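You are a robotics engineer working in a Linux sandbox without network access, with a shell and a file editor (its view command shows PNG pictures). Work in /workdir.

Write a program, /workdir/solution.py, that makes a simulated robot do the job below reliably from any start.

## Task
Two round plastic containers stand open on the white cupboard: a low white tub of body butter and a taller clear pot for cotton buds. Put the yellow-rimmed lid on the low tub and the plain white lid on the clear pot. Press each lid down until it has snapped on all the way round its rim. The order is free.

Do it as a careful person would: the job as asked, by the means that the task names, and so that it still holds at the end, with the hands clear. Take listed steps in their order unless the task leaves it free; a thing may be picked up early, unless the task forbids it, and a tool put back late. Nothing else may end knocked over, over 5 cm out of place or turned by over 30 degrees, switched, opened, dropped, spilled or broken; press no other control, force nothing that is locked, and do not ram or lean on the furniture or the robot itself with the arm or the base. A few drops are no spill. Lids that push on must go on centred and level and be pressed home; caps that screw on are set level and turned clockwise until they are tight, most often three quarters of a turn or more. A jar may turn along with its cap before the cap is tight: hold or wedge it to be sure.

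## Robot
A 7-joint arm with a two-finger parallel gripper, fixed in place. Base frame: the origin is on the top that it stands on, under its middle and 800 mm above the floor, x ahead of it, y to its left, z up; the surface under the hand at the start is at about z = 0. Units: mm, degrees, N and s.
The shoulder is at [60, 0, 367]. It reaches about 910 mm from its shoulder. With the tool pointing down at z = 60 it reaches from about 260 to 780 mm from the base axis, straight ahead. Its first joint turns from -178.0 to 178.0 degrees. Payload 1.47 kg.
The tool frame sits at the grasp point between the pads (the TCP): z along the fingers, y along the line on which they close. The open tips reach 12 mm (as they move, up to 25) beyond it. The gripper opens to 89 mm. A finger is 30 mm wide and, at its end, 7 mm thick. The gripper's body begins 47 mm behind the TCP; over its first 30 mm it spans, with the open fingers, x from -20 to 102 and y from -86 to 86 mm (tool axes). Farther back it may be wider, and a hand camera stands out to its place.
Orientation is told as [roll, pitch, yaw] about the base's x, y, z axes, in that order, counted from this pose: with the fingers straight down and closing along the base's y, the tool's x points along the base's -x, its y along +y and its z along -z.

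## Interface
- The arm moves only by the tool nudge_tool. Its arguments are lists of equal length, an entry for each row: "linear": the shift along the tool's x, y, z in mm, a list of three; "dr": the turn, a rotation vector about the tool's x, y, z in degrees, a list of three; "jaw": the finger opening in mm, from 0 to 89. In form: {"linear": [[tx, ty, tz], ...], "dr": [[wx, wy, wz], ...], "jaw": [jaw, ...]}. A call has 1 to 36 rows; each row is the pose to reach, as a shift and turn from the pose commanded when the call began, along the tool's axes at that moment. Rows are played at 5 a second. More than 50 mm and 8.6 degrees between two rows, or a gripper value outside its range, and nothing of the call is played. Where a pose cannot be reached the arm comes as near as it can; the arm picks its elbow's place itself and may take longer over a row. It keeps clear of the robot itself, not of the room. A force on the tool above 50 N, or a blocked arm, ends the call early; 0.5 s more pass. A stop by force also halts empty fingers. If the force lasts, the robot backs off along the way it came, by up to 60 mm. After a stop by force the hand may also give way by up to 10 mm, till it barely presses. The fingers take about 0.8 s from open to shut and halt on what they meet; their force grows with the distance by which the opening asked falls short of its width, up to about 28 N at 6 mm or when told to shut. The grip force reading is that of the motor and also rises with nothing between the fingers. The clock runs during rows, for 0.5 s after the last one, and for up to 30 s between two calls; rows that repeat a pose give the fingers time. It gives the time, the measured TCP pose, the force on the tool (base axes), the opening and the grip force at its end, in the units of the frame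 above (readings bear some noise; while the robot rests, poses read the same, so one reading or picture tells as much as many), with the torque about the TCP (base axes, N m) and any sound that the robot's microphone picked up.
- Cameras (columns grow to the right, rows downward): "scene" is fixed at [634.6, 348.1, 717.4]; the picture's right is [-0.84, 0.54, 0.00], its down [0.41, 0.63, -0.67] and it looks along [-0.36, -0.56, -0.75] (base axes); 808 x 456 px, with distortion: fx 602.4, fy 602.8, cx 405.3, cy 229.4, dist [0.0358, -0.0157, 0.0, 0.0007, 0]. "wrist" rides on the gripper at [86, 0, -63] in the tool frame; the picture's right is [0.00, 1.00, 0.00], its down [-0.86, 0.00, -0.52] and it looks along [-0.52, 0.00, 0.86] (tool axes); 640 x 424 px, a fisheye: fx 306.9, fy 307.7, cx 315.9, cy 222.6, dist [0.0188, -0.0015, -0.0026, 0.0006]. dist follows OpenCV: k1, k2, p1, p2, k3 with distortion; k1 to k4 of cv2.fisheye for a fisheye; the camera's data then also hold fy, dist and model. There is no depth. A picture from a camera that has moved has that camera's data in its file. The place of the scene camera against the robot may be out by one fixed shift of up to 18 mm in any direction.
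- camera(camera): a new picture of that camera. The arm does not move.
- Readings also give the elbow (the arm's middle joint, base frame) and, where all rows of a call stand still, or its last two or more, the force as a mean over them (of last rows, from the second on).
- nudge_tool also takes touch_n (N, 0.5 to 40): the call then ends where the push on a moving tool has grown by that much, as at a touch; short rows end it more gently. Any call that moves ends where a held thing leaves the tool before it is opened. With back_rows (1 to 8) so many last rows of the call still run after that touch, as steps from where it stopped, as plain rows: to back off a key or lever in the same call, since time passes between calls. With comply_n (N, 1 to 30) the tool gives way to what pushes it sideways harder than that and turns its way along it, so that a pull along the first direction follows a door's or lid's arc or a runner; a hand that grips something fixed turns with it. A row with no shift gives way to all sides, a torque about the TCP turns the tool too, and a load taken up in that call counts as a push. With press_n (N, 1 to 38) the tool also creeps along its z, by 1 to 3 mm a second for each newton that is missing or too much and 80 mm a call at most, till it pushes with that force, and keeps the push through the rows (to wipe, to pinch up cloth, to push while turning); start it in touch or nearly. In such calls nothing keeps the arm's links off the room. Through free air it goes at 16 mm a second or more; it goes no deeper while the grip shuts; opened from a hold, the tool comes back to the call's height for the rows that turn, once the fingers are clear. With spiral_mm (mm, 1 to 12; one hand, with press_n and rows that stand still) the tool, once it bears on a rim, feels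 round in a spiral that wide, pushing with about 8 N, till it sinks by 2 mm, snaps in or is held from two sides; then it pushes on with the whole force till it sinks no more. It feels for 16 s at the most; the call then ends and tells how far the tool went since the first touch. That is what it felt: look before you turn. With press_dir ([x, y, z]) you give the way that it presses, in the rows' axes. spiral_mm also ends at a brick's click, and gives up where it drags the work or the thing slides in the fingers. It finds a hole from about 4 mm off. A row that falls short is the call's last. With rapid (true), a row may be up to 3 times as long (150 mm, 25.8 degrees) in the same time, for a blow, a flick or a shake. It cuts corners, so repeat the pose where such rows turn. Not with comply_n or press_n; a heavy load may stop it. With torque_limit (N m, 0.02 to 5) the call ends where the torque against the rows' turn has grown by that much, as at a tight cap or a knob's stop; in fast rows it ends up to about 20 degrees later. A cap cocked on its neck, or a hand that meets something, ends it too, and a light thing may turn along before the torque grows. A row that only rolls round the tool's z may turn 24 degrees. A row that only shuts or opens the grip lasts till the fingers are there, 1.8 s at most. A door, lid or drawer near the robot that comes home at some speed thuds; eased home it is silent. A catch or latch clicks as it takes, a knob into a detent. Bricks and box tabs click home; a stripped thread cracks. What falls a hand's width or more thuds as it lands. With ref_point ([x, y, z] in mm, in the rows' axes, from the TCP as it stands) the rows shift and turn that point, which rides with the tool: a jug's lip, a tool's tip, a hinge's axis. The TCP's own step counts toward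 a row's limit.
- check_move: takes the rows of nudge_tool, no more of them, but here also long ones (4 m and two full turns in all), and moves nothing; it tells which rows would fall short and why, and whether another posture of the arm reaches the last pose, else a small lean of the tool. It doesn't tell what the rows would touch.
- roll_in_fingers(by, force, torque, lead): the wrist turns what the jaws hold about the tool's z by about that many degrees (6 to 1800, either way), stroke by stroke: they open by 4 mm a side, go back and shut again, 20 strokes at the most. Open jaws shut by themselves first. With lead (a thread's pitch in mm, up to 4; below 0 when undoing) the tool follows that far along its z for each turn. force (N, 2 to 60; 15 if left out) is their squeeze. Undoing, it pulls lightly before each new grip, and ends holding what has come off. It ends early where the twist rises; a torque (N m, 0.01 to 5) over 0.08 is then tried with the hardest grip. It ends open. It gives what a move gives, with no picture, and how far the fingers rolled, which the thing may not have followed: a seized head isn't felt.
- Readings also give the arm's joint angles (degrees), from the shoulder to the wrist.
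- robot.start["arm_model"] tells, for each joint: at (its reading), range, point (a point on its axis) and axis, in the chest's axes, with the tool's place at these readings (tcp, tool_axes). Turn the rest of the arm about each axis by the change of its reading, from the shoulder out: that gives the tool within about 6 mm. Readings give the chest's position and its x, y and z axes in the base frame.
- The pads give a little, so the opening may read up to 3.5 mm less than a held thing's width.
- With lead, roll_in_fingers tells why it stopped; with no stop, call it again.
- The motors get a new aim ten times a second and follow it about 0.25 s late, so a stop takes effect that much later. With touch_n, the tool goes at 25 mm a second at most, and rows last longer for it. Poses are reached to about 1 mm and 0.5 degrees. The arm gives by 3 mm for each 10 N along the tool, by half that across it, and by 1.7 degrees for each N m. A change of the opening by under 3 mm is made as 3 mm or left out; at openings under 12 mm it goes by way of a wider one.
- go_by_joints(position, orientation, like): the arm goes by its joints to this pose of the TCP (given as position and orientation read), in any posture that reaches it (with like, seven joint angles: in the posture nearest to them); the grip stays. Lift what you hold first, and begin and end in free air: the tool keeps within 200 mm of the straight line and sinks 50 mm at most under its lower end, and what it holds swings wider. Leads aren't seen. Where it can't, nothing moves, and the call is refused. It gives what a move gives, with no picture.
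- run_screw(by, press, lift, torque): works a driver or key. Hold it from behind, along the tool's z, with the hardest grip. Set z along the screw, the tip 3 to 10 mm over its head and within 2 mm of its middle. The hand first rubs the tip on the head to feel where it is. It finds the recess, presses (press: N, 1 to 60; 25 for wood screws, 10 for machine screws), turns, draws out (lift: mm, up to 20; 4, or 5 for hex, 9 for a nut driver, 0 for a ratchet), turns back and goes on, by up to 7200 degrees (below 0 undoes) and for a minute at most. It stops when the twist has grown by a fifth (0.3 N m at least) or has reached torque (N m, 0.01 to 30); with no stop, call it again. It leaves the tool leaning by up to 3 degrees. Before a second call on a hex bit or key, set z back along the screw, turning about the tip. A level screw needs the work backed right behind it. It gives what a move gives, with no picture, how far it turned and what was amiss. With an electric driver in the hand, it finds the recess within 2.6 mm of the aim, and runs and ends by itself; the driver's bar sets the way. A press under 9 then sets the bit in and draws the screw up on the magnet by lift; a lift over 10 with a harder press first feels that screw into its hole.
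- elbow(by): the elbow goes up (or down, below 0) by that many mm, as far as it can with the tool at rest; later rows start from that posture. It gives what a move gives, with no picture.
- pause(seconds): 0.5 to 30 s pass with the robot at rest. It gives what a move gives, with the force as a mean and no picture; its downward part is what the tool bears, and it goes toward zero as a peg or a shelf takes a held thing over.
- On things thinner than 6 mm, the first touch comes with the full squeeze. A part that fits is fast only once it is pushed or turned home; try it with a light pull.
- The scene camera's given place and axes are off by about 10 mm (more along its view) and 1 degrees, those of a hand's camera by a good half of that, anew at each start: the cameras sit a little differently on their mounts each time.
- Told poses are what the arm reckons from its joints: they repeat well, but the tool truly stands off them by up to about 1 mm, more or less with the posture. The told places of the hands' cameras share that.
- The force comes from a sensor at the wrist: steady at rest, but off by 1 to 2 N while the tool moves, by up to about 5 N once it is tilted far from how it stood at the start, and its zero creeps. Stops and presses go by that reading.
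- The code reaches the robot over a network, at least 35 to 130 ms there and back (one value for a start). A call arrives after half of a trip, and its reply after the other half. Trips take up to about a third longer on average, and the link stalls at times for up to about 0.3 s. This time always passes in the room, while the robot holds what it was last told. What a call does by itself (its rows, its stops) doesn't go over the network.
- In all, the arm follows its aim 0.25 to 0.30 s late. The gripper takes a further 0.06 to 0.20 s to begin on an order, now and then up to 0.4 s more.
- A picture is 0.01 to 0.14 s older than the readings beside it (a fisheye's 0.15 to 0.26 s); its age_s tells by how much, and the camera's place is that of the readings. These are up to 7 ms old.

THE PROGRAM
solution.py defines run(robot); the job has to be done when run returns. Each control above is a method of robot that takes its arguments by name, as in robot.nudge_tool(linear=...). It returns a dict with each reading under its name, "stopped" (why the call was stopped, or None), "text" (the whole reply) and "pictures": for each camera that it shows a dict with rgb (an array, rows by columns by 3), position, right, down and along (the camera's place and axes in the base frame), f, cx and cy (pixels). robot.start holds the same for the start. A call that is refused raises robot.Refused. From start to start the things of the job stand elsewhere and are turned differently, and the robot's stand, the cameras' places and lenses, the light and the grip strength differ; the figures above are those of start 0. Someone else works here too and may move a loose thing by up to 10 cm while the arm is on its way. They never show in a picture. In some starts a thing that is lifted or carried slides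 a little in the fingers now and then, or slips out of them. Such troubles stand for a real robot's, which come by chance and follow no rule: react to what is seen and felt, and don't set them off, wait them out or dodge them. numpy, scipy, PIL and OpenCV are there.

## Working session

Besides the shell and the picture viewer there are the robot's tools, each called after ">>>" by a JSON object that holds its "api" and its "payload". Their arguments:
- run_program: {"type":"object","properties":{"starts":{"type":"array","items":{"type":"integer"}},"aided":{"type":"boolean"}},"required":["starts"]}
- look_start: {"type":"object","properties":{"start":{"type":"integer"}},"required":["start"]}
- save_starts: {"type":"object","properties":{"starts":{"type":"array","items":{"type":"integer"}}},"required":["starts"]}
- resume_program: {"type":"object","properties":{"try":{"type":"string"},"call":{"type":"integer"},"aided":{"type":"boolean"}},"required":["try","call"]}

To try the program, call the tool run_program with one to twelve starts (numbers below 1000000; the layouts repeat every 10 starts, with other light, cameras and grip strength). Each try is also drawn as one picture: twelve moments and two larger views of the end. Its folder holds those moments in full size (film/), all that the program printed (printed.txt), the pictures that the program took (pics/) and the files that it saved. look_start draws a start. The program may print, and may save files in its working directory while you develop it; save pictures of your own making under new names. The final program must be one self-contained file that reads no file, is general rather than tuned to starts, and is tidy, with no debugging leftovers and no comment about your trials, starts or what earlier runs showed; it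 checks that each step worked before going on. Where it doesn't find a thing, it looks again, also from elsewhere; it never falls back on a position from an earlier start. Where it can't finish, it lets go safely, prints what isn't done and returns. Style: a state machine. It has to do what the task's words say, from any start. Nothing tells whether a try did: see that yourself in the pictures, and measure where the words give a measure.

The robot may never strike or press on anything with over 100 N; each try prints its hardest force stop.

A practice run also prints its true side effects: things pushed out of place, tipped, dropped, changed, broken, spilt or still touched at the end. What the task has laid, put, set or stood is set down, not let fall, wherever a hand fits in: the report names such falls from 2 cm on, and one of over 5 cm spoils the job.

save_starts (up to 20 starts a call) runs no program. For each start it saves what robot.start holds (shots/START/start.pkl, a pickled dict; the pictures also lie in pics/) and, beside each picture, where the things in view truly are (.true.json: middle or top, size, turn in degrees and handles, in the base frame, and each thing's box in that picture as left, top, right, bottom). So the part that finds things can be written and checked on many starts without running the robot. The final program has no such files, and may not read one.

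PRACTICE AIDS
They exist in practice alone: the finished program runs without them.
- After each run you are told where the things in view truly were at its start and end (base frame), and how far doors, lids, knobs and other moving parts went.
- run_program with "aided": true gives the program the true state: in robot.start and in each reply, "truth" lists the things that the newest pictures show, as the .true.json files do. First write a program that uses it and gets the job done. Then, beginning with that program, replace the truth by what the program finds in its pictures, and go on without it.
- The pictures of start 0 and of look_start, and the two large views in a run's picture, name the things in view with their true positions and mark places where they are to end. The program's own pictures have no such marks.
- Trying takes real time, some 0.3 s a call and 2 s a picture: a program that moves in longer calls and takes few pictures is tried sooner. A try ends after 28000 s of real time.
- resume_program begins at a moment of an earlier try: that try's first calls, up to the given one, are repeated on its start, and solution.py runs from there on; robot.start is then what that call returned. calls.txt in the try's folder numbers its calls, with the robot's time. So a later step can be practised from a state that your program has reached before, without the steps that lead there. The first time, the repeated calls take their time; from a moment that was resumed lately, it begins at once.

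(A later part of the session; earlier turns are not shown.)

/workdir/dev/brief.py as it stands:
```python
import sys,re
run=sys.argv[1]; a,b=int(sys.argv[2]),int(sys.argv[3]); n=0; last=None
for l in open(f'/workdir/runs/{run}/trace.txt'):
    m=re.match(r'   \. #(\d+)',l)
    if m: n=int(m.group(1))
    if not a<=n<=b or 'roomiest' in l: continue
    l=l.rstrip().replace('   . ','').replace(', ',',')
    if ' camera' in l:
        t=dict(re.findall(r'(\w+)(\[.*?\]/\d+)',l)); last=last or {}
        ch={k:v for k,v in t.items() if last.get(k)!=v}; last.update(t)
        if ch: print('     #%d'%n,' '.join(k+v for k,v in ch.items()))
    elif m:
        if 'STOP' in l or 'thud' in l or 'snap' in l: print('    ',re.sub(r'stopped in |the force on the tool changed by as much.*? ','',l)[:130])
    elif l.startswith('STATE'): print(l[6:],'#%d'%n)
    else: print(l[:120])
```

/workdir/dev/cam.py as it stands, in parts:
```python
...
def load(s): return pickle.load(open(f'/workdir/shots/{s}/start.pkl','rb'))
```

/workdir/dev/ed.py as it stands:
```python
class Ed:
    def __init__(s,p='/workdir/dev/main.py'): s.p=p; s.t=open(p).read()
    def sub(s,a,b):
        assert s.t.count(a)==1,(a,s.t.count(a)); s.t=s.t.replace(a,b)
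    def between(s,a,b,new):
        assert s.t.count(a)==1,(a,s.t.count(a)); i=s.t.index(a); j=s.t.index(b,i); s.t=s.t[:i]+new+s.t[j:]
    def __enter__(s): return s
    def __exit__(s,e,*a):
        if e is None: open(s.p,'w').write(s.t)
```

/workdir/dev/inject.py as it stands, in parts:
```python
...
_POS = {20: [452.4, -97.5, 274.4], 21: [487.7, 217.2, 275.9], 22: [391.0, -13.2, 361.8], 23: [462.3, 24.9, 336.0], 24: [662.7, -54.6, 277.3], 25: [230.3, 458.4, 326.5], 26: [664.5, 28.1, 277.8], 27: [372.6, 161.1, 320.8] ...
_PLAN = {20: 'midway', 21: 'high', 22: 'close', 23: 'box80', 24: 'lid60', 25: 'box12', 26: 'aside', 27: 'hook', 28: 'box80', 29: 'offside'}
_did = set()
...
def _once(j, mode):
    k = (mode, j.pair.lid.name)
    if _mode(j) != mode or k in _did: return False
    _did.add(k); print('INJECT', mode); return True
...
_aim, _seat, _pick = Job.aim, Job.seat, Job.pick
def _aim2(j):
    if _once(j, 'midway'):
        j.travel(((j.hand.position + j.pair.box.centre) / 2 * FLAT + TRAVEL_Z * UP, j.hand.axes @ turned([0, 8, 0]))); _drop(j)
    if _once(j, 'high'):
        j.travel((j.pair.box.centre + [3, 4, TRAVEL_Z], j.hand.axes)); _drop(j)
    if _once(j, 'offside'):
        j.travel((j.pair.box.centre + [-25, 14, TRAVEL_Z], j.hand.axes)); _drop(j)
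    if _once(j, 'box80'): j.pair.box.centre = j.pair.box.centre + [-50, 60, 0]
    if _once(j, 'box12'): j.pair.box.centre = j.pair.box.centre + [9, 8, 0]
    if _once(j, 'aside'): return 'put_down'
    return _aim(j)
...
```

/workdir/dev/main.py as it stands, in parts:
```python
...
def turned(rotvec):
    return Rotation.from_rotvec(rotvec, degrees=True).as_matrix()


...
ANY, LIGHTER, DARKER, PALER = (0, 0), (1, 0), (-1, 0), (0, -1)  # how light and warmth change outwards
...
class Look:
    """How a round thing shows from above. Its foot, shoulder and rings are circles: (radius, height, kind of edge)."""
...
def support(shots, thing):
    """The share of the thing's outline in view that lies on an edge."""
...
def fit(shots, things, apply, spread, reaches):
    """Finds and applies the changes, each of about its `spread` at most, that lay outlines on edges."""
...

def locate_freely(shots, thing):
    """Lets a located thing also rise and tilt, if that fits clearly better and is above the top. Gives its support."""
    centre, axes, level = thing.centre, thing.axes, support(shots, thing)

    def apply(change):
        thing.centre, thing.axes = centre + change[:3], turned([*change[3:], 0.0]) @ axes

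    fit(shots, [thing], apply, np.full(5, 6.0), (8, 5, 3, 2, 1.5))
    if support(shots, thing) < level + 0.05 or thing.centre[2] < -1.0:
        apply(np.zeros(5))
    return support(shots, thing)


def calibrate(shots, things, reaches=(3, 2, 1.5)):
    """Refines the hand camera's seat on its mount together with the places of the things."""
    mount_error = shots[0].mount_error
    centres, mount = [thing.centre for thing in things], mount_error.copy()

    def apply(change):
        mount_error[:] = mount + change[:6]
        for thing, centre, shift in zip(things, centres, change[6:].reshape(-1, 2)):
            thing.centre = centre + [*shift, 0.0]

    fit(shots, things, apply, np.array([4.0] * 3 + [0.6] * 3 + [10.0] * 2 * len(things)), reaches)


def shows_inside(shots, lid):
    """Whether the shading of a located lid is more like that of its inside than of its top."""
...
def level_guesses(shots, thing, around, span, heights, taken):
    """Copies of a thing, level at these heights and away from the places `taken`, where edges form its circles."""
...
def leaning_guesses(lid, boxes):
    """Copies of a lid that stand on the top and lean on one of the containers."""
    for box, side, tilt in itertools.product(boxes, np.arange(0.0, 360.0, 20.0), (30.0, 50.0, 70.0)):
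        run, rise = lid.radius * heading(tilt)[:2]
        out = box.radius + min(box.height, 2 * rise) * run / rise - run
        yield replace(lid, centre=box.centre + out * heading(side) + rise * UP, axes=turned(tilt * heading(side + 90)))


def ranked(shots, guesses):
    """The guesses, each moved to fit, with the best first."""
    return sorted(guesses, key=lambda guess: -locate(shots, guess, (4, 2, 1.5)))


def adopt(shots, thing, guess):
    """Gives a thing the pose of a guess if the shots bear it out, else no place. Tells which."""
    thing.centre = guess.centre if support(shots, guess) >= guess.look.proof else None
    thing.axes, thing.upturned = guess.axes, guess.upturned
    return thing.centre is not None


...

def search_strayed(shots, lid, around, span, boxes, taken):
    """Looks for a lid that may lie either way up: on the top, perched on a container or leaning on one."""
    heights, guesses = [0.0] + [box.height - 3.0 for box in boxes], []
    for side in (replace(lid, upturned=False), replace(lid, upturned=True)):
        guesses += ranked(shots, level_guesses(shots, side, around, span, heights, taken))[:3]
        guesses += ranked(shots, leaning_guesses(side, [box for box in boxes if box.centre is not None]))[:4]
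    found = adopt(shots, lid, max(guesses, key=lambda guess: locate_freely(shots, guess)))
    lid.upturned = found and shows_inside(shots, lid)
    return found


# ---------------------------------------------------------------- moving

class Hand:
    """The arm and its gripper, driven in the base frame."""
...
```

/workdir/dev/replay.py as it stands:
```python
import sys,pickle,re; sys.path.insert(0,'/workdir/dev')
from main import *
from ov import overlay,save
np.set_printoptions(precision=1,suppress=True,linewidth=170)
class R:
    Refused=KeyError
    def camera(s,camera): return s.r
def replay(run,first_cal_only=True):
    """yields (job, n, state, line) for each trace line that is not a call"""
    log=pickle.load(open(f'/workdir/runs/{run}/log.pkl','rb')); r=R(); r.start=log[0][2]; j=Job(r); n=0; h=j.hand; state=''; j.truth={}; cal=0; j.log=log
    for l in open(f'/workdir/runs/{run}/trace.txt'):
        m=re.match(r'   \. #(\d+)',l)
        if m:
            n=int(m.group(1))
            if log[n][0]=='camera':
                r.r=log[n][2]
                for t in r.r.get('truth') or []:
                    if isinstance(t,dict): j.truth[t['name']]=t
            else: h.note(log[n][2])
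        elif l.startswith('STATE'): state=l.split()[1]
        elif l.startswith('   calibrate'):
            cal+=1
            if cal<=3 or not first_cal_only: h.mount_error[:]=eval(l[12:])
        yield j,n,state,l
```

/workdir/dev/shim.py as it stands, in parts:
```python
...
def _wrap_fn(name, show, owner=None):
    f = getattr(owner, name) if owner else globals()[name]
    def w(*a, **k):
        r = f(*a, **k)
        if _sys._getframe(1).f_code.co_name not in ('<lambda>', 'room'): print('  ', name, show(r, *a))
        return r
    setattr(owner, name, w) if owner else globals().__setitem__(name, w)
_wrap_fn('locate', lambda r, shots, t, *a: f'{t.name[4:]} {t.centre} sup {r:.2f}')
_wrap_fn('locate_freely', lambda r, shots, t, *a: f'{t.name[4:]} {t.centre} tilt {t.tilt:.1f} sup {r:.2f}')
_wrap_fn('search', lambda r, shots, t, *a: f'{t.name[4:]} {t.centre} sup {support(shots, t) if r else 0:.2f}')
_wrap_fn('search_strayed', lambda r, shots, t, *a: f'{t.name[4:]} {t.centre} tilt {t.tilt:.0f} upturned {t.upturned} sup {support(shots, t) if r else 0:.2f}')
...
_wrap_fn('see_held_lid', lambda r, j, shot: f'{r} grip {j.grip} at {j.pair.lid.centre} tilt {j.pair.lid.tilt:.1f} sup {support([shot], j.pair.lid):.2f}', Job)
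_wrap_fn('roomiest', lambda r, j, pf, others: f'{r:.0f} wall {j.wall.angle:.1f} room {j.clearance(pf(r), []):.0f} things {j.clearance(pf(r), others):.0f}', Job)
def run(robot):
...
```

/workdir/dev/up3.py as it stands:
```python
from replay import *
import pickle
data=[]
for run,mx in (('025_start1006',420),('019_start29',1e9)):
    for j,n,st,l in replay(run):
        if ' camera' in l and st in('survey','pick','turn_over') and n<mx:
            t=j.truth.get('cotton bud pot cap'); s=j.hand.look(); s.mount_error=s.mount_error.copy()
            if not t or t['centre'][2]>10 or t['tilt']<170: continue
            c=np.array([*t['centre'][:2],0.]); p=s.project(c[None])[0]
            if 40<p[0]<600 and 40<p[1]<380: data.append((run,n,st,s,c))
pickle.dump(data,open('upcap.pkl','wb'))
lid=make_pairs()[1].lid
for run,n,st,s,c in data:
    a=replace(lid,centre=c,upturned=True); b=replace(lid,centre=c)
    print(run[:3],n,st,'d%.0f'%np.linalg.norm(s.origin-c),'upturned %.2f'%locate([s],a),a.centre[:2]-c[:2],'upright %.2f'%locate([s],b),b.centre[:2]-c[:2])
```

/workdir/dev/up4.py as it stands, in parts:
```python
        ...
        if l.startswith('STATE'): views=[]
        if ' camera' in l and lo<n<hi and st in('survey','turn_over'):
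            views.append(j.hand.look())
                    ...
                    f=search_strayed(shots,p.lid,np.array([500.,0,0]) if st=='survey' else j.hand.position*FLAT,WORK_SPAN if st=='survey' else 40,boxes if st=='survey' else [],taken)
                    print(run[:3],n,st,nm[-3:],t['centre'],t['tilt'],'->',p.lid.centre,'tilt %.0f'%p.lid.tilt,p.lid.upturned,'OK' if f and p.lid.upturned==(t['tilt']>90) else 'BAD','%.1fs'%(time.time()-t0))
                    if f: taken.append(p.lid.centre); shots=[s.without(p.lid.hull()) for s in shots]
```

```bash
cd /workdir/dev && cat > e31.py <<'EOF'
from ed import Ed
with Ed() as e:
    e.sub("0.65, 0.5),","0.65, 0.38),")
    e.sub("0.55, 0.17))","0.55, 0.09))")
    e.sub("Look((36.5, 0.8, ANY), (37.3, 12.0, DARKER), ((35.4, 12.0, LIGHTER),), 0.55, 0.2))","Look((36.8, 0.0, ANY), (35.4, 12.0, LIGHTER), ((35.4, 12.0, ANY),), 0.55, 0.11))")
    e.sub("np.multiply.outer([14.0, 30.0]","np.multiply.outer([20.0, 28.0]")
    e.sub('''    found = adopt(shots, lid, max(guesses, key=lambda guess: locate_freely(shots, guess)))
''','''    # A lid most often comes to lie flat on the top.
    found = adopt(shots, lid, max(guesses, key=lambda guess: locate_freely(shots, guess) + 0.15 * (guess.centre[2] < 2.0)))
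''')
EOF
python e31.py && python up3.py | awk '{print $1,$2,$3,$4,$6}' | tr '\n' ';' ; echo; sed -i "s/lo<n<hi and/lo<n<hi and not (st=='survey' and n<17) and/; s/'OK' if f/'sup %.2f'%(support(shots,p.lid) if f else 0),'OK' if f/" up4.py; python up4.py
```

```text
025 206 survey d419 0.79;025 210 survey d404 0.77;025 214 survey d357 0.65;025 218 survey d363 0.75;025 222 pick d246 0.87;025 224 pick d131 0.75;025 228 survey d420 0.76;025 232 survey d404 0.78;025 236 survey d356 0.60;025 240 survey d363 0.76;025 244 pick d246 0.88;025 246 pick d131 0.76;025 273 survey d424 0.71;025 277 survey d409 0.80;025 281 survey d359 0.66;025 285 survey d364 0.71;025 289 pick d245 0.80;025 291 pick d131 0.73;025 310 survey d423 0.73;025 314 survey d409 0.77;025 318 survey d359 0.62;025 322 survey d364 0.75;025 326 pick d246 0.83;025 328 pick d130 0.75;025 375 survey d424 0.80;025 379 survey d410 0.80;025 383 survey d359 0.60;025 387 survey d365 0.75;025 391 pick d246 0.87;025 393 pick d130 0.76;025 397 survey d424 0.78;025 401 survey d409 0.81;025 405 survey d359 0.62;025 409 survey d365 0.75;025 413 pick d246 0.87;025 415 pick d131 0.75;019 107 survey d357 0.75;019 110 survey d425 0.89;019 119 pick d247 0.84;019 122 survey d357 0.72;019 125 survey d425 0.87;019 134 pick d248 0.86;019 136 pick d133 0.77;019 210 survey d464 0.83;019 213 survey d481 0.87;019 216 survey d405 0.83;019 219 survey d391 0.85;019 222 pick d249 0.88;019 224 pick d136 0.69;019 282 survey d464 0.80;019 285 survey d482 0.88;019 288 survey d405 0.85;019 291 survey d391 0.87;019 294 pick d249 0.87;019 296 pick d136 0.72;
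025 33 turn_over lid [516.0, -66.0, 5.0] 0 -> [517.1 -66.1   0. ] tilt 0 False sup 0.98 OK 0.3s
025 61 survey lid [532.0, -53.0, 5.0] 180 -> [532.3 -52.8  -0.1] tilt 2 True sup 0.92 OK 8.7s
025 61 survey cap [450.0, 50.0, 6.0] 0 -> [450.8  50.3   0. ] tilt 0 False sup 0.85 OK 8.2s
025 78 turn_over lid [524.0, -68.0, 5.0] 180 -> [524.3 -67.1   0.5] tilt 1 True sup 0.98 OK 0.3s
025 106 survey lid [537.0, -64.0, 5.0] 0 -> [537.3 -64.    0. ] tilt 0 False sup 0.96 OK 8.7s
025 106 survey cap [450.0, 50.0, 6.0] 0 -> [450.9  50.3   0. ] tilt 0 False sup 0.87 OK 7.6s
025 173 survey lid [619.0, 99.0, 48.0] 0 -> [619.4  98.4  43.3] tilt 0 False sup 0.92 OK 8.1s
025 173 survey cap [450.0, 50.0, 6.0] 0 -> [450.8  50.3   0. ] tilt 0 False sup 0.86 OK 7.4s
025 190 turn_over cap [451.0, -1.0, 6.0] 0 -> [451.6  -0.8   0. ] tilt 0 False sup 0.86 OK 0.2s
025 218 survey lid [619.0, 99.0, 48.0] 0 -> [619.5  98.4  43.3] tilt 0 False sup 0.92 OK 8.1s
025 218 survey cap [452.0, 13.0, 6.0] 180 -> [452.2  13.3   0. ] tilt 0 True sup 0.71 OK 7.5s
025 240 survey lid [619.0, 99.0, 48.0] 0 -> [619.5  98.4  43.3] tilt 1 False sup 0.92 OK 8.4s
025 240 survey cap [452.0, 13.0, 6.0] 180 -> [452.3  13.3  -0.8] tilt 1 True sup 0.70 OK 7.8s
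019 42 survey lid [452.0, -64.0, 5.0] 180 -> [450.9 -63.2  -0. ] tilt 1 True sup 0.95 OK 8.9s
019 42 survey cap [400.0, 0.0, 6.0] 0 -> [398.6   0.5   0. ] tilt 0 False sup 0.90 OK 8.5s
019 65 survey lid [452.0, -64.0, 5.0] 180 -> [450.9 -63.2  -0.1] tilt 2 True sup 0.96 OK 9.4s
019 65 survey cap [400.0, 0.0, 6.0] 0 -> [398.7   0.5   0. ] tilt 0 False sup 0.90 OK 8.7s
019 86 survey lid [452.0, -64.0, 5.0] 180 -> [450.8 -62.9   0. ] tilt 0 True sup 0.96 OK 8.3s
019 86 survey cap [400.0, 0.0, 6.0] 0 -> [398.7   0.5   0. ] tilt 0 False sup 0.90 OK 7.8s
019 116 survey lid [451.0, -61.0, 5.0] 180 -> [449.5 -60.6   0. ] tilt 0 True sup 0.94 OK 8.3s
019 116 survey cap [341.0, 104.0, 6.0] 180 -> [339.8 104.4  -0.8] tilt 3 True sup 0.79 OK 7.7s
019 131 survey lid [451.0, -61.0, 5.0] 180 -> [449.5 -60.6   0. ] tilt 0 True sup 0.93 OK 8.1s
019 131 survey cap [341.0, 104.0, 6.0] 180 -> [339.7 104.4  -1. ] tilt 3 True sup 0.77 OK 7.6s
019 192 survey lid [451.0, -61.0, 5.0] 180 -> None tilt 0 False sup 0.00 BAD 7.6s
019 192 survey cap [339.0, -53.0, 132.0] 180 -> None tilt 0 False sup 0.00 BAD 7.5s
019 219 survey lid [451.0, -61.0, 5.0] 180 -> [449.4 -60.4   0.1] tilt 1 True sup 0.94 OK 7.8s
019 219 survey cap [400.0, -151.0, 6.0] 180 -> [ 398.5 -149.6    0. ] tilt 0 True sup 0.84 OK 7.5s
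019 291 survey lid [451.0, -61.0, 5.0] 180 -> [449.4 -60.3   0.2] tilt 1 True sup 0.94 OK 8.3s
019 291 survey cap [401.0, -152.0, 6.0] 180 -> [ 399.7 -151.5    0. ] tilt 0 True sup 0.85 OK 8.0s
```

```bash
cd /workdir/dev && python - <<'EOF'
t=open('inject.py').read()
t=t.replace("29: 'offside'}","29: 'offside', 33: 'flip', 35: 'flip', 37: 'flip', 31: 'offside', 32: 'midway', 34: 'hook', 38: 'flip', 36: 'midway', 39: 'high', 30: 'offside'}")
t=t.replace("def _aim2(j):\n","""_lie = []; _strayed = search_strayed
def search_strayed(shots, lid, *a):
    r = _strayed(shots, lid, *a)
    if _lie: _lie.pop(); lid.upturned = True
    return r
def _aim2(j):
    if _once(j, 'flip'): _lie.append(1); j.pair.lid.upturned = True
""")
open('inject.py','w').write(t)
s=open('shim.py').read()
s=s.replace("""_wrap_fn('roomiest', lambda r, j, pf, others:""","""_wrap_fn('roomiest', lambda r, j, pf, others, *a:""")
open('shim.py','w').write(s)
EOF
cd .. && cat dev/main.py dev/shim.py dev/inject.py > solution.py && python -c "import solution"
```

```text
(no output)
```

>>> {"api": "run_program", "payload": {"starts": [20,27,29,33,37], "aided": true}}

```text
start 20: the program ran to its end; ended at 341 s after 223 calls; force stops 2, the hardest at 56 N; side effects: none; picture: runs/026_start20/film.png
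truly, at the start (base frame, mm): body butter jar middle [288.0, -161.0, 25.0], turned 89.0 degrees; cotton bud pot middle [579.0, -121.0, 46.0], turned -78.0 degrees; cotton bud middle [556.0, -119.0, 40.0], turned -96.0 degrees; cotton bud middle [562.0, -106.0, 40.0], turned -132.0 degrees; cotton bud middle [559.0, -133.0, 40.0], turned -60.0 degrees; cotton bud middle [574.0, -99.0, 40.0], turned -168.0 degrees; cotton bud middle [570.0, -142.0, 40.0], turned -24.0 degrees; cotton bud middle [588.0, -100.0, 40.0], turned 156.0 degrees; cotton bud middle [584.0, -144.0, 40.0], turned 12.0 degrees; cotton bud middle [599.0, -110.0, 40.0], turned 120.0 degrees; lid middle [400.0, -150.0, 5.0], turned 180.0 degrees; cotton bud middle [596.0, -136.0, 40.0], turned 48.0 degrees; cotton bud middle [602.0, -124.0, 40.0], turned 84.0 degrees; cotton bud pot cap middle [400.0, 0.0, 6.0], turned 180.0 degrees
truly, at the end (base frame, mm): body butter jar middle [254.0, -105.0, 25.0], turned 89.0 degrees; cotton bud pot middle [580.0, -124.0, 46.0], turned -78.0 degrees; cotton bud pot cap middle [580.0, -124.0, 88.0], turned -96.0 degrees; cotton bud middle [557.0, -122.0, 40.0], turned -96.0 degrees; cotton bud middle [571.0, -145.0, 40.0], turned -24.0 degrees; cotton bud middle [562.0, -110.0, 39.0], turned -132.0 degrees; cotton bud middle [585.0, -147.0, 40.0], turned 12.0 degrees; cotton bud middle [575.0, -102.0, 40.0], turned -168.0 degrees; cotton bud middle [597.0, -139.0, 40.0], turned 48.0 degrees; cotton bud middle [590.0, -104.0, 40.0], turned 156.0 degrees; cotton bud middle [603.0, -127.0, 40.0], turned 84.0 degrees; cotton bud middle [600.0, -114.0, 40.0], turned 120.0 degrees; lid middle [254.0, -105.0, 48.0], turned -134.0 degrees; oil warmer switch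 middle [874.0, -48.0, -10.0], turned to -12.0 degrees (shut -12.0, open 12.0); oil warmer plug middle [900.0, -288.0, 65.0], turned 180.0 degrees; oil warmer middle [910.0, -104.0, -30.0], turned 180.0 degrees
truly, parts that move: oil warmer switch turns from -12 (shut) to 12 (open) degrees: -12 at the start, -12 to -12 on the way, -12 at the end; left cupboard door turns from 0 (shut) to 108 (open) degrees: 0 at the start, 0 to 0 on the way, 0 at the end
orie surv pick aim reco surv pick aim surv aim seat rele insp pres insp surv pick aim reco surv pick aim seat rele insp pres insp | rail 17 | t 340.9
INJECT midway
Hindered in step aim: the lid has left the fingers
Done: the yellow-rimmed lid snapped on the low tub.
Done: the white lid snapped on the clear pot.

start 27: the program ran to its end; ended at 469 s after 273 calls; force stops 0; side effects: none; picture: runs/026_start27/film.png
truly, at the start (base frame, mm): body butter jar middle [585.0, -226.0, 25.0], turned -44.0 degrees; cotton bud pot middle [612.0, 69.0, 46.0], turned 24.0 degrees; cotton bud pot cap middle [450.0, 0.0, 6.0], turned 180.0 degrees; cotton bud middle [590.0, 74.0, 40.0], turned -102.0 degrees; cotton bud middle [597.0, 86.0, 40.0], turned -138.0 degrees; cotton bud middle [591.0, 59.0, 40.0], turned -66.0 degrees; cotton bud middle [610.0, 92.0, 40.0], turned -174.0 degrees; cotton bud middle [601.0, 49.0, 40.0], turned -30.0 degrees; cotton bud middle [624.0, 89.0, 40.0], turned 150.0 degrees; cotton bud middle [614.0, 46.0, 40.0], turned 6.0 degrees; cotton bud middle [633.0, 78.0, 40.0], turned 114.0 degrees; cotton bud middle [627.0, 52.0, 40.0], turned 42.0 degrees; cotton bud middle [634.0, 64.0, 40.0], turned 78.0 degrees; lid middle [450.0, -150.0, 5.0], turned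 180.0 degrees
truly, at the end (base frame, mm): body butter jar middle [585.0, -229.0, 25.0], turned -45.0 degrees; cotton bud pot middle [613.0, 67.0, 46.0], turned 24.0 degrees; cotton bud pot cap middle [613.0, 67.0, 88.0], turned 175.0 degrees; lid middle [585.0, -229.0, 48.0], turned -180.0 degrees; hair oil bottle cap middle [900.0, 200.0, 52.0], turned 180.0 degrees; hair oil bottle middle [900.0, 200.0, 4.0], turned 180.0 degrees; warming cup middle [947.0, 86.0, -20.0], turned 60.0 degrees; oil warmer switch middle [924.0, -48.0, -10.0], turned to -12.0 degrees (shut -12.0, open 12.0); oil warmer middle [960.0, -104.0, -30.0], turned 180.0 degrees
truly, parts that move: oil warmer switch turns from -12 (shut) to 12 (open) degrees: -12 at the start, -12 to -12 on the way, -12 at the end; left cupboard door turns from 0 (shut) to 108 (open) degrees: 0 at the start, 0 to 0 on the way, 0 at the end
orie surv pick aim seat reco surv pick aim put_ surv pick aim seat rele insp pres insp surv pick aim seat reco surv pick aim put_ surv pick aim seat rele insp pres insp | rail 66 | t 468.8
INJECT hook
Hindered in step seat: the lid has left the fingers
Done: the yellow-rimmed lid snapped on the low tub.
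Done: the white lid snapped on the clear pot.

start 29: the program ran to its end; ended at 362 s after 211 calls; force stops 0; side effects: cotton bud pot/cap on the floor; picture: runs/026_start29/film.png
truly, at the start (base frame, mm): body butter jar middle [548.0, -118.0, 25.0], turned 174.0 degrees; cotton bud pot middle [507.0, 31.0, 46.0], turned 85.0 degrees; cotton bud middle [486.0, 40.0, 40.0], turned -113.0 degrees; cotton bud middle [495.0, 50.0, 40.0], turned -149.0 degrees; cotton bud middle [485.0, 26.0, 40.0], turned -77.0 degrees; cotton bud middle [509.0, 54.0, 40.0], turned 175.0 degrees; cotton bud middle [492.0, 14.0, 40.0], turned -41.0 degrees; cotton bud middle [522.0, 48.0, 40.0], turned 139.0 degrees; cotton bud middle [505.0, 8.0, 40.0], turned -5.0 degrees; cotton bud middle [529.0, 36.0, 40.0], turned 103.0 degrees; cotton bud pot cap middle [400.0, 0.0, 6.0], turned 180.0 degrees; cotton bud middle [519.0, 11.0, 40.0], turned 31.0 degrees; cotton bud middle [528.0, 22.0, 40.0], turned 67.0 degrees
truly, at the end (base frame, mm): body butter jar middle [545.0, -122.0, 25.0], turned 174.0 degrees; cotton bud pot middle [507.0, 31.0, 46.0], turned 85.0 degrees; cotton bud middle [522.0, 48.0, 40.0], turned 139.0 degrees; cotton bud middle [529.0, 36.0, 40.0], turned 103.0 degrees; cotton bud middle [509.0, 54.0, 40.0], turned 175.0 degrees; cotton bud middle [528.0, 22.0, 40.0], turned 67.0 degrees; cotton bud middle [495.0, 50.0, 40.0], turned -149.0 degrees; cotton bud middle [519.0, 11.0, 40.0], turned 31.0 degrees; cotton bud middle [486.0, 40.0, 40.0], turned -113.0 degrees; cotton bud middle [505.0, 8.0, 40.0], turned -5.0 degrees; cotton bud middle [485.0, 26.0, 40.0], turned -77.0 degrees; cotton bud middle [492.0, 14.0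, 40.0], turned -41.0 degrees; lid middle [545.0, -122.0, 48.0], turned -7.0 degrees; hair oil bottle cap middle [850.0, 200.0, 52.0], turned 180.0 degrees; hair oil bottle middle [850.0, 200.0, 4.0], turned 180.0 degrees; warming cup middle [897.0, 86.0, -20.0], turned 60.0 degrees
truly, parts that move: oil warmer switch turns from -12 (shut) to 12 (open) degrees: -12 at the start, -12 to -12 on the way, -12 at the end; left cupboard door turns from 0 (shut) to 108 (open) degrees: 0 at the start, 0 to 0 on the way, 0 at the end
orie surv pick aim reco surv pick aim put_ turn surv pick aim seat rele insp pres insp surv pick aim reco surv give | rail 41 | t 361.7
INJECT offside
Hindered in step aim: the lid has left the fingers
Done: the yellow-rimmed lid snapped on the low tub.
Not done: the white lid snapped on the clear pot.

start 33: the program ran to its end; ended at 635 s after 313 calls; force stops 0; side effects: none; picture: runs/026_start33/film.png
truly, at the start (base frame, mm): body butter jar middle [361.0, -88.0, 25.0], turned -107.0 degrees; cotton bud pot middle [602.0, -115.0, 46.0], turned 93.0 degrees; cotton bud pot cap middle [450.0, 0.0, 6.0], turned 180.0 degrees
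truly, at the end (base frame, mm): body butter jar middle [360.0, -91.0, 25.0], turned -107.0 degrees; cotton bud pot middle [602.0, -115.0, 46.0], turned 93.0 degrees; cotton bud pot cap middle [602.0, -115.0, 88.0], turned -180.0 degrees; lid middle [360.0, -91.0, 48.0], turned -86.0 degrees; oil warmer switch middle [924.0, -48.0, -10.0], turned to -12.0 degrees (shut -12.0, open 12.0); oil warmer plug middle [950.0, -288.0, 65.0], turned 180.0 degrees; oil warmer middle [960.0, -104.0, -30.0], turned 180.0 degrees; oil warmer cord middle [953.0, -250.0, -25.0]; warming cup middle [947.0, 86.0, -20.0], turned 60.0 degrees
truly, parts that move: left cupboard door turns from 0 (shut) to 108 (open) degrees: 0 at the start, 0 to 0 on the way, 0 at the end; oil warmer switch turns from -12 (shut) to 12 (open) degrees: -12 at the start, -12 to -12 on the way, -12 at the end
orie surv pick aim put_ turn surv pick aim put_ turn surv pick aim seat rele insp pres insp surv pick aim put_ turn surv pick aim put_ turn surv pick aim seat rele insp pres insp | rail 55 | t 634.4
INJECT flip
INJECT flip
Done: the yellow-rimmed lid snapped on the low tub.
Done: the white lid snapped on the clear pot.

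start 37: the program ran to its end; ended at 628 s after 313 calls; force stops 0; side effects: none; picture: runs/026_start37/film.png
truly, at the start (base frame, mm): body butter jar middle [585.0, -226.0, 25.0], turned -44.0 degrees; cotton bud pot middle [612.0, 69.0, 46.0], turned 24.0 degrees; cotton bud middle [601.0, 49.0, 40.0], turned -30.0 degrees; cotton bud middle [614.0, 46.0, 40.0], turned 6.0 degrees; cotton bud middle [591.0, 60.0, 40.0], turned -66.0 degrees; cotton bud middle [627.0, 52.0, 40.0], turned 42.0 degrees; cotton bud middle [590.0, 74.0, 40.0], turned -102.0 degrees; cotton bud middle [634.0, 64.0, 40.0], turned 78.0 degrees; cotton bud middle [597.0, 86.0, 40.0], turned -138.0 degrees; cotton bud pot cap middle [450.0, 0.0, 6.0], turned -180.0 degrees; cotton bud middle [633.0, 78.0, 40.0], turned 114.0 degrees; cotton bud middle [610.0, 92.0, 40.0], turned -174.0 degrees; cotton bud middle [623.0, 89.0, 40.0], turned 150.0 degrees; lid middle [450.0, -150.0, 5.0], turned -180.0 degrees
truly, at the end (base frame, mm): body butter jar middle [583.0, -229.0, 25.0], turned -44.0 degrees; cotton bud pot middle [612.0, 66.0, 46.0], turned 25.0 degrees; cotton bud pot cap middle [612.0, 66.0, 88.0], turned -173.0 degrees; cotton bud middle [596.0, 82.0, 40.0], turned -137.0 degrees; cotton bud middle [609.0, 88.0, 40.0], turned -173.0 degrees; cotton bud middle [590.0, 70.0, 40.0], turned -101.0 degrees; cotton bud middle [623.0, 85.0, 40.0], turned 151.0 degrees; cotton bud middle [591.0, 56.0, 40.0], turned -65.0 degrees; cotton bud middle [633.0, 75.0, 40.0], turned 115.0 degrees; cotton bud middle [601.0, 46.0, 40.0], turned -29.0 degrees; lid middle [583.0, -229.0, 48.0], turned 161.0 degrees; hair oil bottle cap middle [900.0,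 200.0, 52.0], turned -180.0 degrees; hair oil bottle middle [900.0, 200.0, 4.0], turned -180.0 degrees; warming cup middle [947.0, 86.0, -20.0], turned 60.0 degrees; oil warmer switch middle [924.0, -48.0, -10.0], turned to -12.0 degrees (shut -12.0, open 12.0); oil warmer middle [960.0, -104.0, -30.0], turned -180.0 degrees
truly, parts that move: oil warmer switch turns from -12 (shut) to 12 (open) degrees: -12 at the start, -12 to -12 on the way, -12 at the end; left cupboard door turns from 0 (shut) to 108 (open) degrees: 0 at the start, 0 to 0 on the way, 0 at the end
orie surv pick aim put_ turn surv pick aim put_ turn surv pick aim seat rele insp pres insp surv pick aim put_ turn surv pick aim put_ turn surv pick aim seat rele insp pres insp | rail 65 | t 628.0
INJECT flip
INJECT flip
Done: the yellow-rimmed lid snapped on the low tub.
Done: the white lid snapped on the clear pot.
```

```bash
cd /workdir && python dev/brief.py 026_start20 0 400 | grep -v '^   locate ' | cut -c1-150 | head -90; grep -n "rail1[0-9]$\|rail2[0-9]$" runs/026_start20/trace.txt | cut -c1-170
```

```text
orient #0
survey #0
     #4 jar[288,-161,25]/0 pot[579,-121,46]/0 cap[400,0,6]/0 lid[400,-150,5]/0
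   calibrate [-5.06,7.13,3.8,0.28,0.48,0.32]
   search yellow-rimmed lid [ 399.7 -150.9    0. ] sup 0.99
   search white lid [399.8  -0.4   0. ] sup 0.91
   search low tub [ 287.6 -161.8    0. ] sup 0.79
   search clear pot [ 580.1 -122.3    0. ] sup 0.62
   calibrate [-4.23,6.84,3.79,0.24,0.35,0.31]
pick #16
   calibrate [-5.52,4.73,4.01,-0.02,0.52,0.36]
INJECT midway
aim #30
     #34 lid[361,-148,5]/0
Hindered in step aim: the lid has left the fingers
recover #34
survey #35
   search_strayed yellow-rimmed lid [ 360.1 -148.4    0. ] tilt 0 upturned False sup 0.99
   search white lid [399.7  -0.3   0. ] sup 0.89
   search low tub [ 287.5 -161.5    0. ] sup 0.80
   search clear pot [ 579.1 -121.8    0. ] sup 0.65
pick #51
     #57 jar[244,-96,25]/0
aim #60
     #64 lid[287,-162,130]/0
   see_held_lid True grip [-0.1 -0.1 20.2 -0.  -0.3] at [ 287.1 -162.1  125. ] tilt 0.3 sup 0.86
survey #64
     #68 lid[304,55,130]/0
     #72 lid[495,57,130]/0
     #76 lid[495,-53,129]/0
     #80 lid[306,-54,129]/0
   search white lid [399.8  -0.1   0. ] sup 0.86
   search low tub [243.2 -96.7   0. ] sup 0.74
   search clear pot [ 578.3 -120.5    0. ] sup 0.75
aim #80
     #84 lid[244,-96,129]/0
   see_held_lid True grip [ 0.3 -0.  20.1 -0.1 -0.2] at [243.3 -96.3 124.6] tilt 0.1 sup 0.86
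     #86 lid[244,-96,82]/0
   see_held_lid True grip [-0.1  0.  20.  -0.1 -0.3] at [243.7 -96.3  77.2] tilt 0.1 sup 0.90
seat #86
     #89 feel_down t135 [242.7,-99.7,64.8] [0.0,0.3,-98.5] F [-0.2,0.1,2.8] w 71.2 STOP row 5: a  tw15 rail24
     #90 jar[243,-99,25]/0 lid[243,-99,49]/0
   see_held_lid True grip [-0.2 -0.1 20.2 -0.  -0.4] at [242.6 -99.8  44.6] tilt 0.1 sup 0.87
release #90
inspect #91
   search yellow-rimmed lid [242.6 -99.8  44.8] sup 0.96
press #97
     #100 push_down t150 [242.5,-99.6,76.8] [0.4,0.0,-98.5] F [-2.2,0.8,20.2] w 0.0  snap tw-16 rail66
     #109 push_down t168 [258.0,-115.7,77.0] [0.1,0.0,-97.2] F [-2.4,-0.5,16.1] w 0.0 STOP row 4: the force on the tool passed its limi
     #112 push_down t173 [261.7,-91.3,77.1] [0.6,0.0,-98.9] F [-3.3,0.7,22.7] w 0.0 STOP row 3: the force on the tool passed its limit 
inspect #115
     #119 jar[254,-105,25]/0 lid[254,-105,48]/0
   search yellow-rimmed lid [ 253.4 -104.3   44.8] sup 0.99
survey #122
   search yellow-rimmed lid [ 253.7 -104.5   44.8] sup 0.99
   search white lid [399.5  -0.3   0. ] sup 0.90
   search clear pot [ 579.2 -121.9    0. ] sup 0.64
pick #138
INJECT midway
aim #152
     #156 cap[492,-65,6]/0
Hindered in step aim: the lid has left the fingers
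recover #156
survey #157
   search yellow-rimmed lid [ 253.6 -104.5   44.8] sup 0.98
   search_strayed white lid [491.2 -65.1   0. ] tilt 0 upturned False sup 0.87
   search clear pot [ 579.4 -121.9    0. ] sup 0.67
pick #173
aim #182
     #186 cap[580,-122,131]/0
   see_held_lid True grip [-0.  -0.1 19.9  0.1 -0.3] at [ 579.6 -121.8  124.9] tilt 0.4 sup 0.90
     #188 cap[578,-122,124]/0
   see_held_lid True grip [-0.2 -0.3 19.9  0.1 -0.4] at [ 577.9 -121.7  118.8] tilt 0.1 sup 0.90
seat #188
     #191 feel_down t292 [579.0,-125.1,103.3] [-0.1,0.4,-88.5] F [0.0,0.1,0.2] w 74.0 STOP row 7: a  tw-25 rail109
     #192 pot[579,-124,46]/0 cap[579,-125,89]/0
   see_held_lid True grip [ 0.2 -0.2 20.1  0.  -0.2] at [ 578.8 -124.8   83.2] tilt 0.2 sup 0.88
release #192
inspect #193
   search white lid [ 579.1 -124.5   83. ] sup 0.87
press #199
     #202 push_down t305 [578.4,-124.6,117.2] [0.9,-0.1,-88.5] F [-3.1,1.0,17.5] w 0.0  snap tw-24 rail108
inspect #217
     #221 pot[580,-124,46]/0 cap[580,-124,88]/0
   search white lid [ 579.9 -123.4   83. ] sup 0.85
Done: the yellow-rimmed lid snapped on the low tub.
Done: the white lid snapped on the clear pot.
86:   . #58 descend   t93 [360.1, -147.9, 20.1] [-0.1, 0.0, -138.2] F [0.0, -0.1, -0.3] w 88.8   tw-1 rail17
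87:   . #59 set_jaw   t94 [360.0, -148.0, 20.2] [-0.1, 0.0, -138.5] F [-0.0, -0.1, -0.0] w 71.2   tw-1 rail18
88:   . #60 rise      t95 [360.3, -147.5, 31.7] [-0.1, 0.0, -138.5] F [-0.0, 0.0, -0.1] w 71.2   tw-2 rail24
131:   . #88 seat      t133 [242.8, -99.4, 66.2] [0.0, 0.4, -98.5] F [-0.1, 0.0, -0.2] w 71.2   tw18 rail28
132:   . #89 feel_down t135 [242.7, -99.7, 64.8] [0.0, 0.3, -98.5] F [-0.2, 0.1, 2.8] w 71.2 STOP stopped in row 5: the force on the tool changed by as much a  tw15 rail2
136:   . #91 set_jaw   t136 [242.7, -99.8, 64.8] [0.0, 0.3, -98.5] F [0.1, 0.0, 0.2] w 88.8   tw15 rail24
```

```bash
cd /workdir && python dev/brief.py 026_start29 145 400 | grep -v '^   locate' | cut -c1-150 | head -40
```

```text
     #146 jar[545,-122,25]/0 pot[507,31,46]/0 lid[545,-122,48]/0 cap[400,0,6]/0
   search yellow-rimmed lid [ 544.5 -120.5   44.8] sup 0.99
survey #147
   search yellow-rimmed lid [ 544.  -120.4   44.8] sup 0.99
   search white lid [398.9   0.5   0. ] sup 0.90
   search clear pot [506.1  31.2   0. ] sup 0.91
pick #163
INJECT offside
     #177 set_jaw   t307 [481.4,45.5,145.2] [0.0,-0.2,-124.2] F [0.3,-0.1,0.1] w 59.7  thud tw-0 rail131
aim #177
Hindered in step aim: the lid has left the fingers
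recover #181
survey #182
   search yellow-rimmed lid [ 543.7 -120.3   44.8] sup 0.99
   search_strayed white lid [505.9  31.2  78.5] tilt 0 upturned False sup 0.40
   search clear pot None sup 0.00
   search yellow-rimmed lid [ 543.9 -120.3   44.8] sup 0.99
   search_strayed white lid [505.9  31.2  78.3] tilt 1 upturned False sup 0.45
   search clear pot None sup 0.00
give_up #210
Done: the yellow-rimmed lid snapped on the low tub.
Not done: the white lid snapped on the clear pot.
```

```bash
cd /workdir && sed -n '/#97 /,/#116 /p' runs/026_start20/trace.txt | cut -c1-175; python - <<'EOF'
import pickle
log=pickle.load(open('/workdir/runs/026_start20/log.pkl','rb'))
for n in (106,108,109,110,112):
    print(n,log[n][2]['text'][:900].replace('\n',' | ')); print()
EOF
```

```text
   . #97 camera jar[243, -99, 25]/0 pot[579, -121, 46]/0 lid[243, -99, 49]/0 cap[400, 0, 6]/0
   search yellow-rimmed lid [242.6 -99.8  44.8] sup 0.96
STATE press
   . #98 set_jaw   t145 [242.7, -100.1, 114.1] [0.1, 0.0, -98.5] F [-0.0, -0.2, -0.2] w 0.0   tw-15 rail97
   . #99 descend   t148 [242.4, -100.1, 80.6] [0.1, 0.0, -98.6] F [0.0, -0.2, -0.3] w 0.0   tw-16 rail69
   . #100 push_down t150 [242.5, -99.6, 76.8] [0.4, 0.0, -98.5] F [-2.2, 0.8, 20.2] w 0.0  snap tw-16 rail66
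   . #101 push_down t152 [244.9, -101.1, 86.7] [0.1, 0.0, -98.5] F [-0.1, -0.0, -0.2] w 0.0   tw-16 rail74
   . #102 descend   t154 [231.4, -85.3, 81.2] [0.1, 0.0, -98.6] F [0.2, -0.1, -0.2] w 0.0   tw-36 rail60
   . #103 push_down t156 [229.9, -84.5, 76.7] [0.6, -0.1, -98.5] F [-0.9, 0.0, 20.7] w 0.0   tw-35 rail57
   . #104 push_down t158 [233.5, -86.4, 87.2] [0.1, 0.0, -98.5] F [-0.0, 0.1, -0.2] w 0.0   tw-37 rail62
   . #105 descend   t160 [227.9, -110.3, 81.5] [0.1, 0.0, -98.5] F [0.1, 0.1, -0.2] w 0.0   tw-42 rail55
   . #106 push_down t162 [228.3, -111.0, 77.0] [0.3, 0.1, -98.5] F [-1.9, 1.4, 20.7] w 0.0   tw-41 rail54
   . #107 push_down t164 [230.3, -112.6, 88.6] [-0.1, 0.0, -98.5] F [-0.3, -0.1, -0.1] w 0.0   tw-40 rail58
   . #108 descend   t166 [253.4, -114.5, 80.6] [-0.1, 0.0, -98.5] F [0.2, -0.2, -0.2] w 0.0   tw-44 rail59
   . #109 push_down t168 [258.0, -115.7, 77.0] [0.1, 0.0, -97.2] F [-2.4, -0.5, 16.1] w 0.0 STOP stopped in row 4: the force on the tool passed its limit at   tw-41 rail66
   . #110 push_down t170 [261.5, -117.5, 95.6] [0.2, 0.0, -97.2] F [0.2, 0.1, -0.2] w 0.0   tw-38 rail62
   . #111 descend   t172 [257.2, -89.3, 80.2] [0.2, -0.1, -98.8] F [-0.0, -0.0, -0.4] w 0.0   tw-34 rail65
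   . #112 push_down t173 [261.7, -91.3, 77.1] [0.6, 0.0, -98.9] F [-3.3, 0.7, 22.7] w 0.0 STOP stopped in row 3: the force on the tool passed its limit at   tw-34 rail69
   . #113 push_down t175 [266.4, -92.6, 92.1] [0.5, -0.1, -98.9] F [0.0, 0.1, -0.1] w 0.0   tw-30 rail69
   . #114 rise      t177 [266.2, -92.7, 112.5] [0.6, -0.1, -98.9] F [-0.1, -0.0, 0.1] w 0.0   tw-29 rail75
   . #115 set_jaw   t178 [266.2, -92.7, 112.4] [0.5, -0.1, -98.9] F [0.1, -0.1, -0.1] w 88.8   tw-29 rail75
STATE inspect
   roomiest 82 wall 90.5 room 139 things 91
   . #116 travel    t180 [266.4, -93.0, 145.5] [0.2, 0.2, -98.8] F [0.3, 0.0, -0.3] w 88.8   tw-27 rail81
106 time: 162.3 | position: [228.3, -111.0, 77.0] | orientation: [0.3, 0.1, -98.5] | wrist_force: [-1.8, 0.2, 19.5] | mean force: [-1.87, 1.39, 20.7] | ft_torque: [0.08, 0.04, 0.11] | width: 0.0 | grasp_force: 16.4 | joint angles: [-6.0, -3.0, -40.8, 179.7, -35.6, 3.0, -92.7] | elbow: [79.9, -36.9, 662.0] | joints allow a turn about the tool's z of: [300.0, -80.0] | chest position: [0.1, -0.0, 366.9] | chest axes: [[1.0, 0.0, 0.0002], [0.0, 1.0, -0.0001], [-0.0002, 0.0001, 1.0]]

108 time: 166.2 | position: [253.4, -114.5, 80.6] | orientation: [-0.1, 0.0, -98.5] | wrist_force: [0.0, 0.0, -0.3] | mean force: [0.2, -0.16, -0.23] | ft_torque: [0.01, 0.0, -0.01] | width: 0.0 | grasp_force: 17.4 | joint angles: [6.6, -2.6, -43.6, 176.6, -18.5, 5.7, -100.1] | elbow: [88.9, -33.0, 661.1] | joints allow a turn about the tool's z of: [290.0, -80.0] | chest position: [0.1, -0.0, 366.9] | chest axes: [[1.0, 0.0, 0.0], [0.0, 1.0, 0.0], [0.0, 0.0, 1.0]]

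109 time: 167.7 | position: [258.0, -115.7, 77.0] | orientation: [0.1, 0.0, -97.2] | wrist_force: [-0.2, 0.7, 4.2] | mean force: [-2.35, -0.53, 16.1] | ft_torque: [-0.09, 0.06, -0.04] | width: 0.0 | grasp_force: 16.2 | joint angles: [10.6, -0.1, -40.9, 176.2, 0.2, 3.8, -113.3] | elbow: [105.0, -27.1, 659.9] | joints allow a turn about the tool's z of: [290.0, -70.0] | chest position: [0.1, -0.0, 366.9] | chest axes: [[1.0, 0.0, 0.0], [0.0, 1.0, -0.0001], [0.0, 0.0001, 1.0]] | stops so far: 1, the hardest at 55 N | stopped in row 4: the force on the tool passed its limit at 55 N (the readings are from after the stop); the commanded pose is now the measured one

110 time: 169.6 | position: [261.5, -117.5, 95.6] | orientation: [0.2, 0.0, -97.2] | wrist_force: [0.3, 0.0, -0.3] | mean force: [0.25, 0.06, -0.23] | ft_torque: [0.01, 0.04, -0.02] | width: 0.0 | grasp_force: 17.3 | joint angles: [-1.0, -7.9, -37.6, 175.5, -24.0, 11.6, -97.6] | elbow: [59.8, -31.9, 663.0] | joints allow a turn about the tool's z of: [300.0, -110.0] | chest position: [0.1, -0.0, 366.9] | chest axes: [[1.0, 0.0, 0.0], [0.0, 1.0, 0.0], [0.0, 0.0, 1.0]] | stops so far: 1, the hardest at 55 N

112 time: 173.3 | position: [261.7, -91.3, 77.1] | orientation: [0.6, 0.0, -98.9] | wrist_force: [-0.5, 0.2, 5.9] | mean force: [-3.31, 0.68, 22.72] | ft_torque: [0.04, 0.02, -0.01] | width: 0.0 | grasp_force: 16.1 | joint angles: [5.5, -1.1, -33.6, 177.8, -10.4, 2.7, -98.9] | elbow: [99.9, -24.9, 661.0] | out of reach, approached as far as the arm can: row 2 (row 2: joint 4 at its end (1 is at the shoulder); short by 0.0 mm and 0.0 degrees) | joints allow a turn about the tool's z of: [280.0, -80.0] | chest position: [0.1, -0.0, 366.9] | chest axes: [[1.0, 0.0, 0.0], [0.0, 1.0, 0.0], [0.0, 0.0, 1.0]] | stops so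 far: 2, the hardest at 56 N | stopped in row 3: the force on the tool passed its limit at 56 N (the readings are from after the stop); the commanded pose is now the measured one
```

```bash
cd /workdir/dev && cat > e32.py <<'EOF'
from ed import Ed
with Ed() as e:
    e.between('def locate_freely','def calibrate','''def locate_freely(shots, thing):
    """Lets a located thing also rise and tilt, if that fits clearly better and does not sink it into its rest."""
    centre, axes, level = thing.centre, thing.axes, support(shots, thing)

    def apply(change):
        thing.centre, thing.axes = centre + change[:3], turned([*change[3:], 0.0]) @ axes

    fit(shots, [thing], apply, np.full(5, 6.0), (8, 5, 3, 2, 1.5))
    if support(shots, thing) < level + 0.05 or thing.centre[2] < max(-1.0, centre[2] - 8.0):
        apply(np.zeros(5))


''')
    e.between('def search_strayed','# ---------------------------------------------------------------- moving','''def search_strayed(shots, lid, around, span, boxes, taken):
    """Looks for a lid that may lie either way up: most likely on the top, else perched or leaning on a container."""
    guesses = []
    for upturned, overlap in ((False, 3.0), (True, 0.0)):
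        side, heights = replace(lid, upturned=upturned), [0.0] + [box.height - overlap for box in boxes]
        guesses += ranked(shots, level_guesses(shots, side, around, span, heights, taken))[:3]
        guesses += ranked(shots, leaning_guesses(side, [box for box in boxes if box.centre is not None]))[:4]
    for guess in guesses:
        locate_freely(shots, guess)
        guess.upturned = shows_inside(shots, guess)
    return adopt(shots, lid, max(guesses, key=lambda guess: support(shots, guess) + 0.15 * (guess.centre[2] < 2.0)))


''')
s=open('shim.py').read().replace("tilt {t.tilt:.1f} sup {r:.2f}')\n_wrap_fn('search'","tilt {t.tilt:.1f} sup {support(shots, t):.2f}')\n_wrap_fn('search'")
open('shim.py','w').write(s)
EOF
python e32.py; grep -n "locate_freely" main.py shim.py; grep -l "search_strayed.*tilt [1-9][0-9]\|locate_freely.*tilt [2-9][0-9]" ../runs/*/trace.txt; python - <<'EOF'
import pickle,glob,re
for f in sorted(glob.glob('/workdir/runs/*/trace.txt')):
    seen=set()
    st=''
    for l in open(f):
        if l.startswith('STATE'): st=l.split()[1]
        if ' camera' in l and st=='survey':
            for nm,p,t in re.findall(r'(cap|lid)(\[.*?\])/(\d+)',l):
                if 4<int(t)<176 and eval(p)[2]<120 and (nm,p,t) not in seen: seen.add((nm,p,t)); print(f.split('/')[3],l.split()[1],nm,p,t)
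EOF
```

```text
main.py:441:def locate_freely(shots, thing):
main.py:544:        locate_freely(shots, guess)
shim.py:52:_wrap_fn('locate_freely', lambda r, shots, t, *a: f'{t.name[4:]} {t.centre} tilt {t.tilt:.1f} sup {support(shots, t):.2f}')
../runs/026_start27/trace.txt
019_start20 #34 lid [330, -153, 31] 53
019_start20 #55 lid [335, -153, 31] 53
019_start20 #76 lid [338, -153, 31] 53
019_start20 #97 lid [339, -152, 31] 53
019_start20 #118 lid [342, -152, 31] 53
019_start20 #139 lid [344, -153, 31] 53
019_start20 #159 lid [349, -153, 31] 53
019_start21 #33 lid [648, -118, 52] 11
019_start21 #160 cap [557, -17, 95] 15
019_start27 #38 lid [585, -221, 52] 9
019_start27 #145 cap [613, 74, 95] 14
026_start27 #43 lid [586, -221, 52] 9
026_start27 #180 cap [612, 73, 95] 14
```

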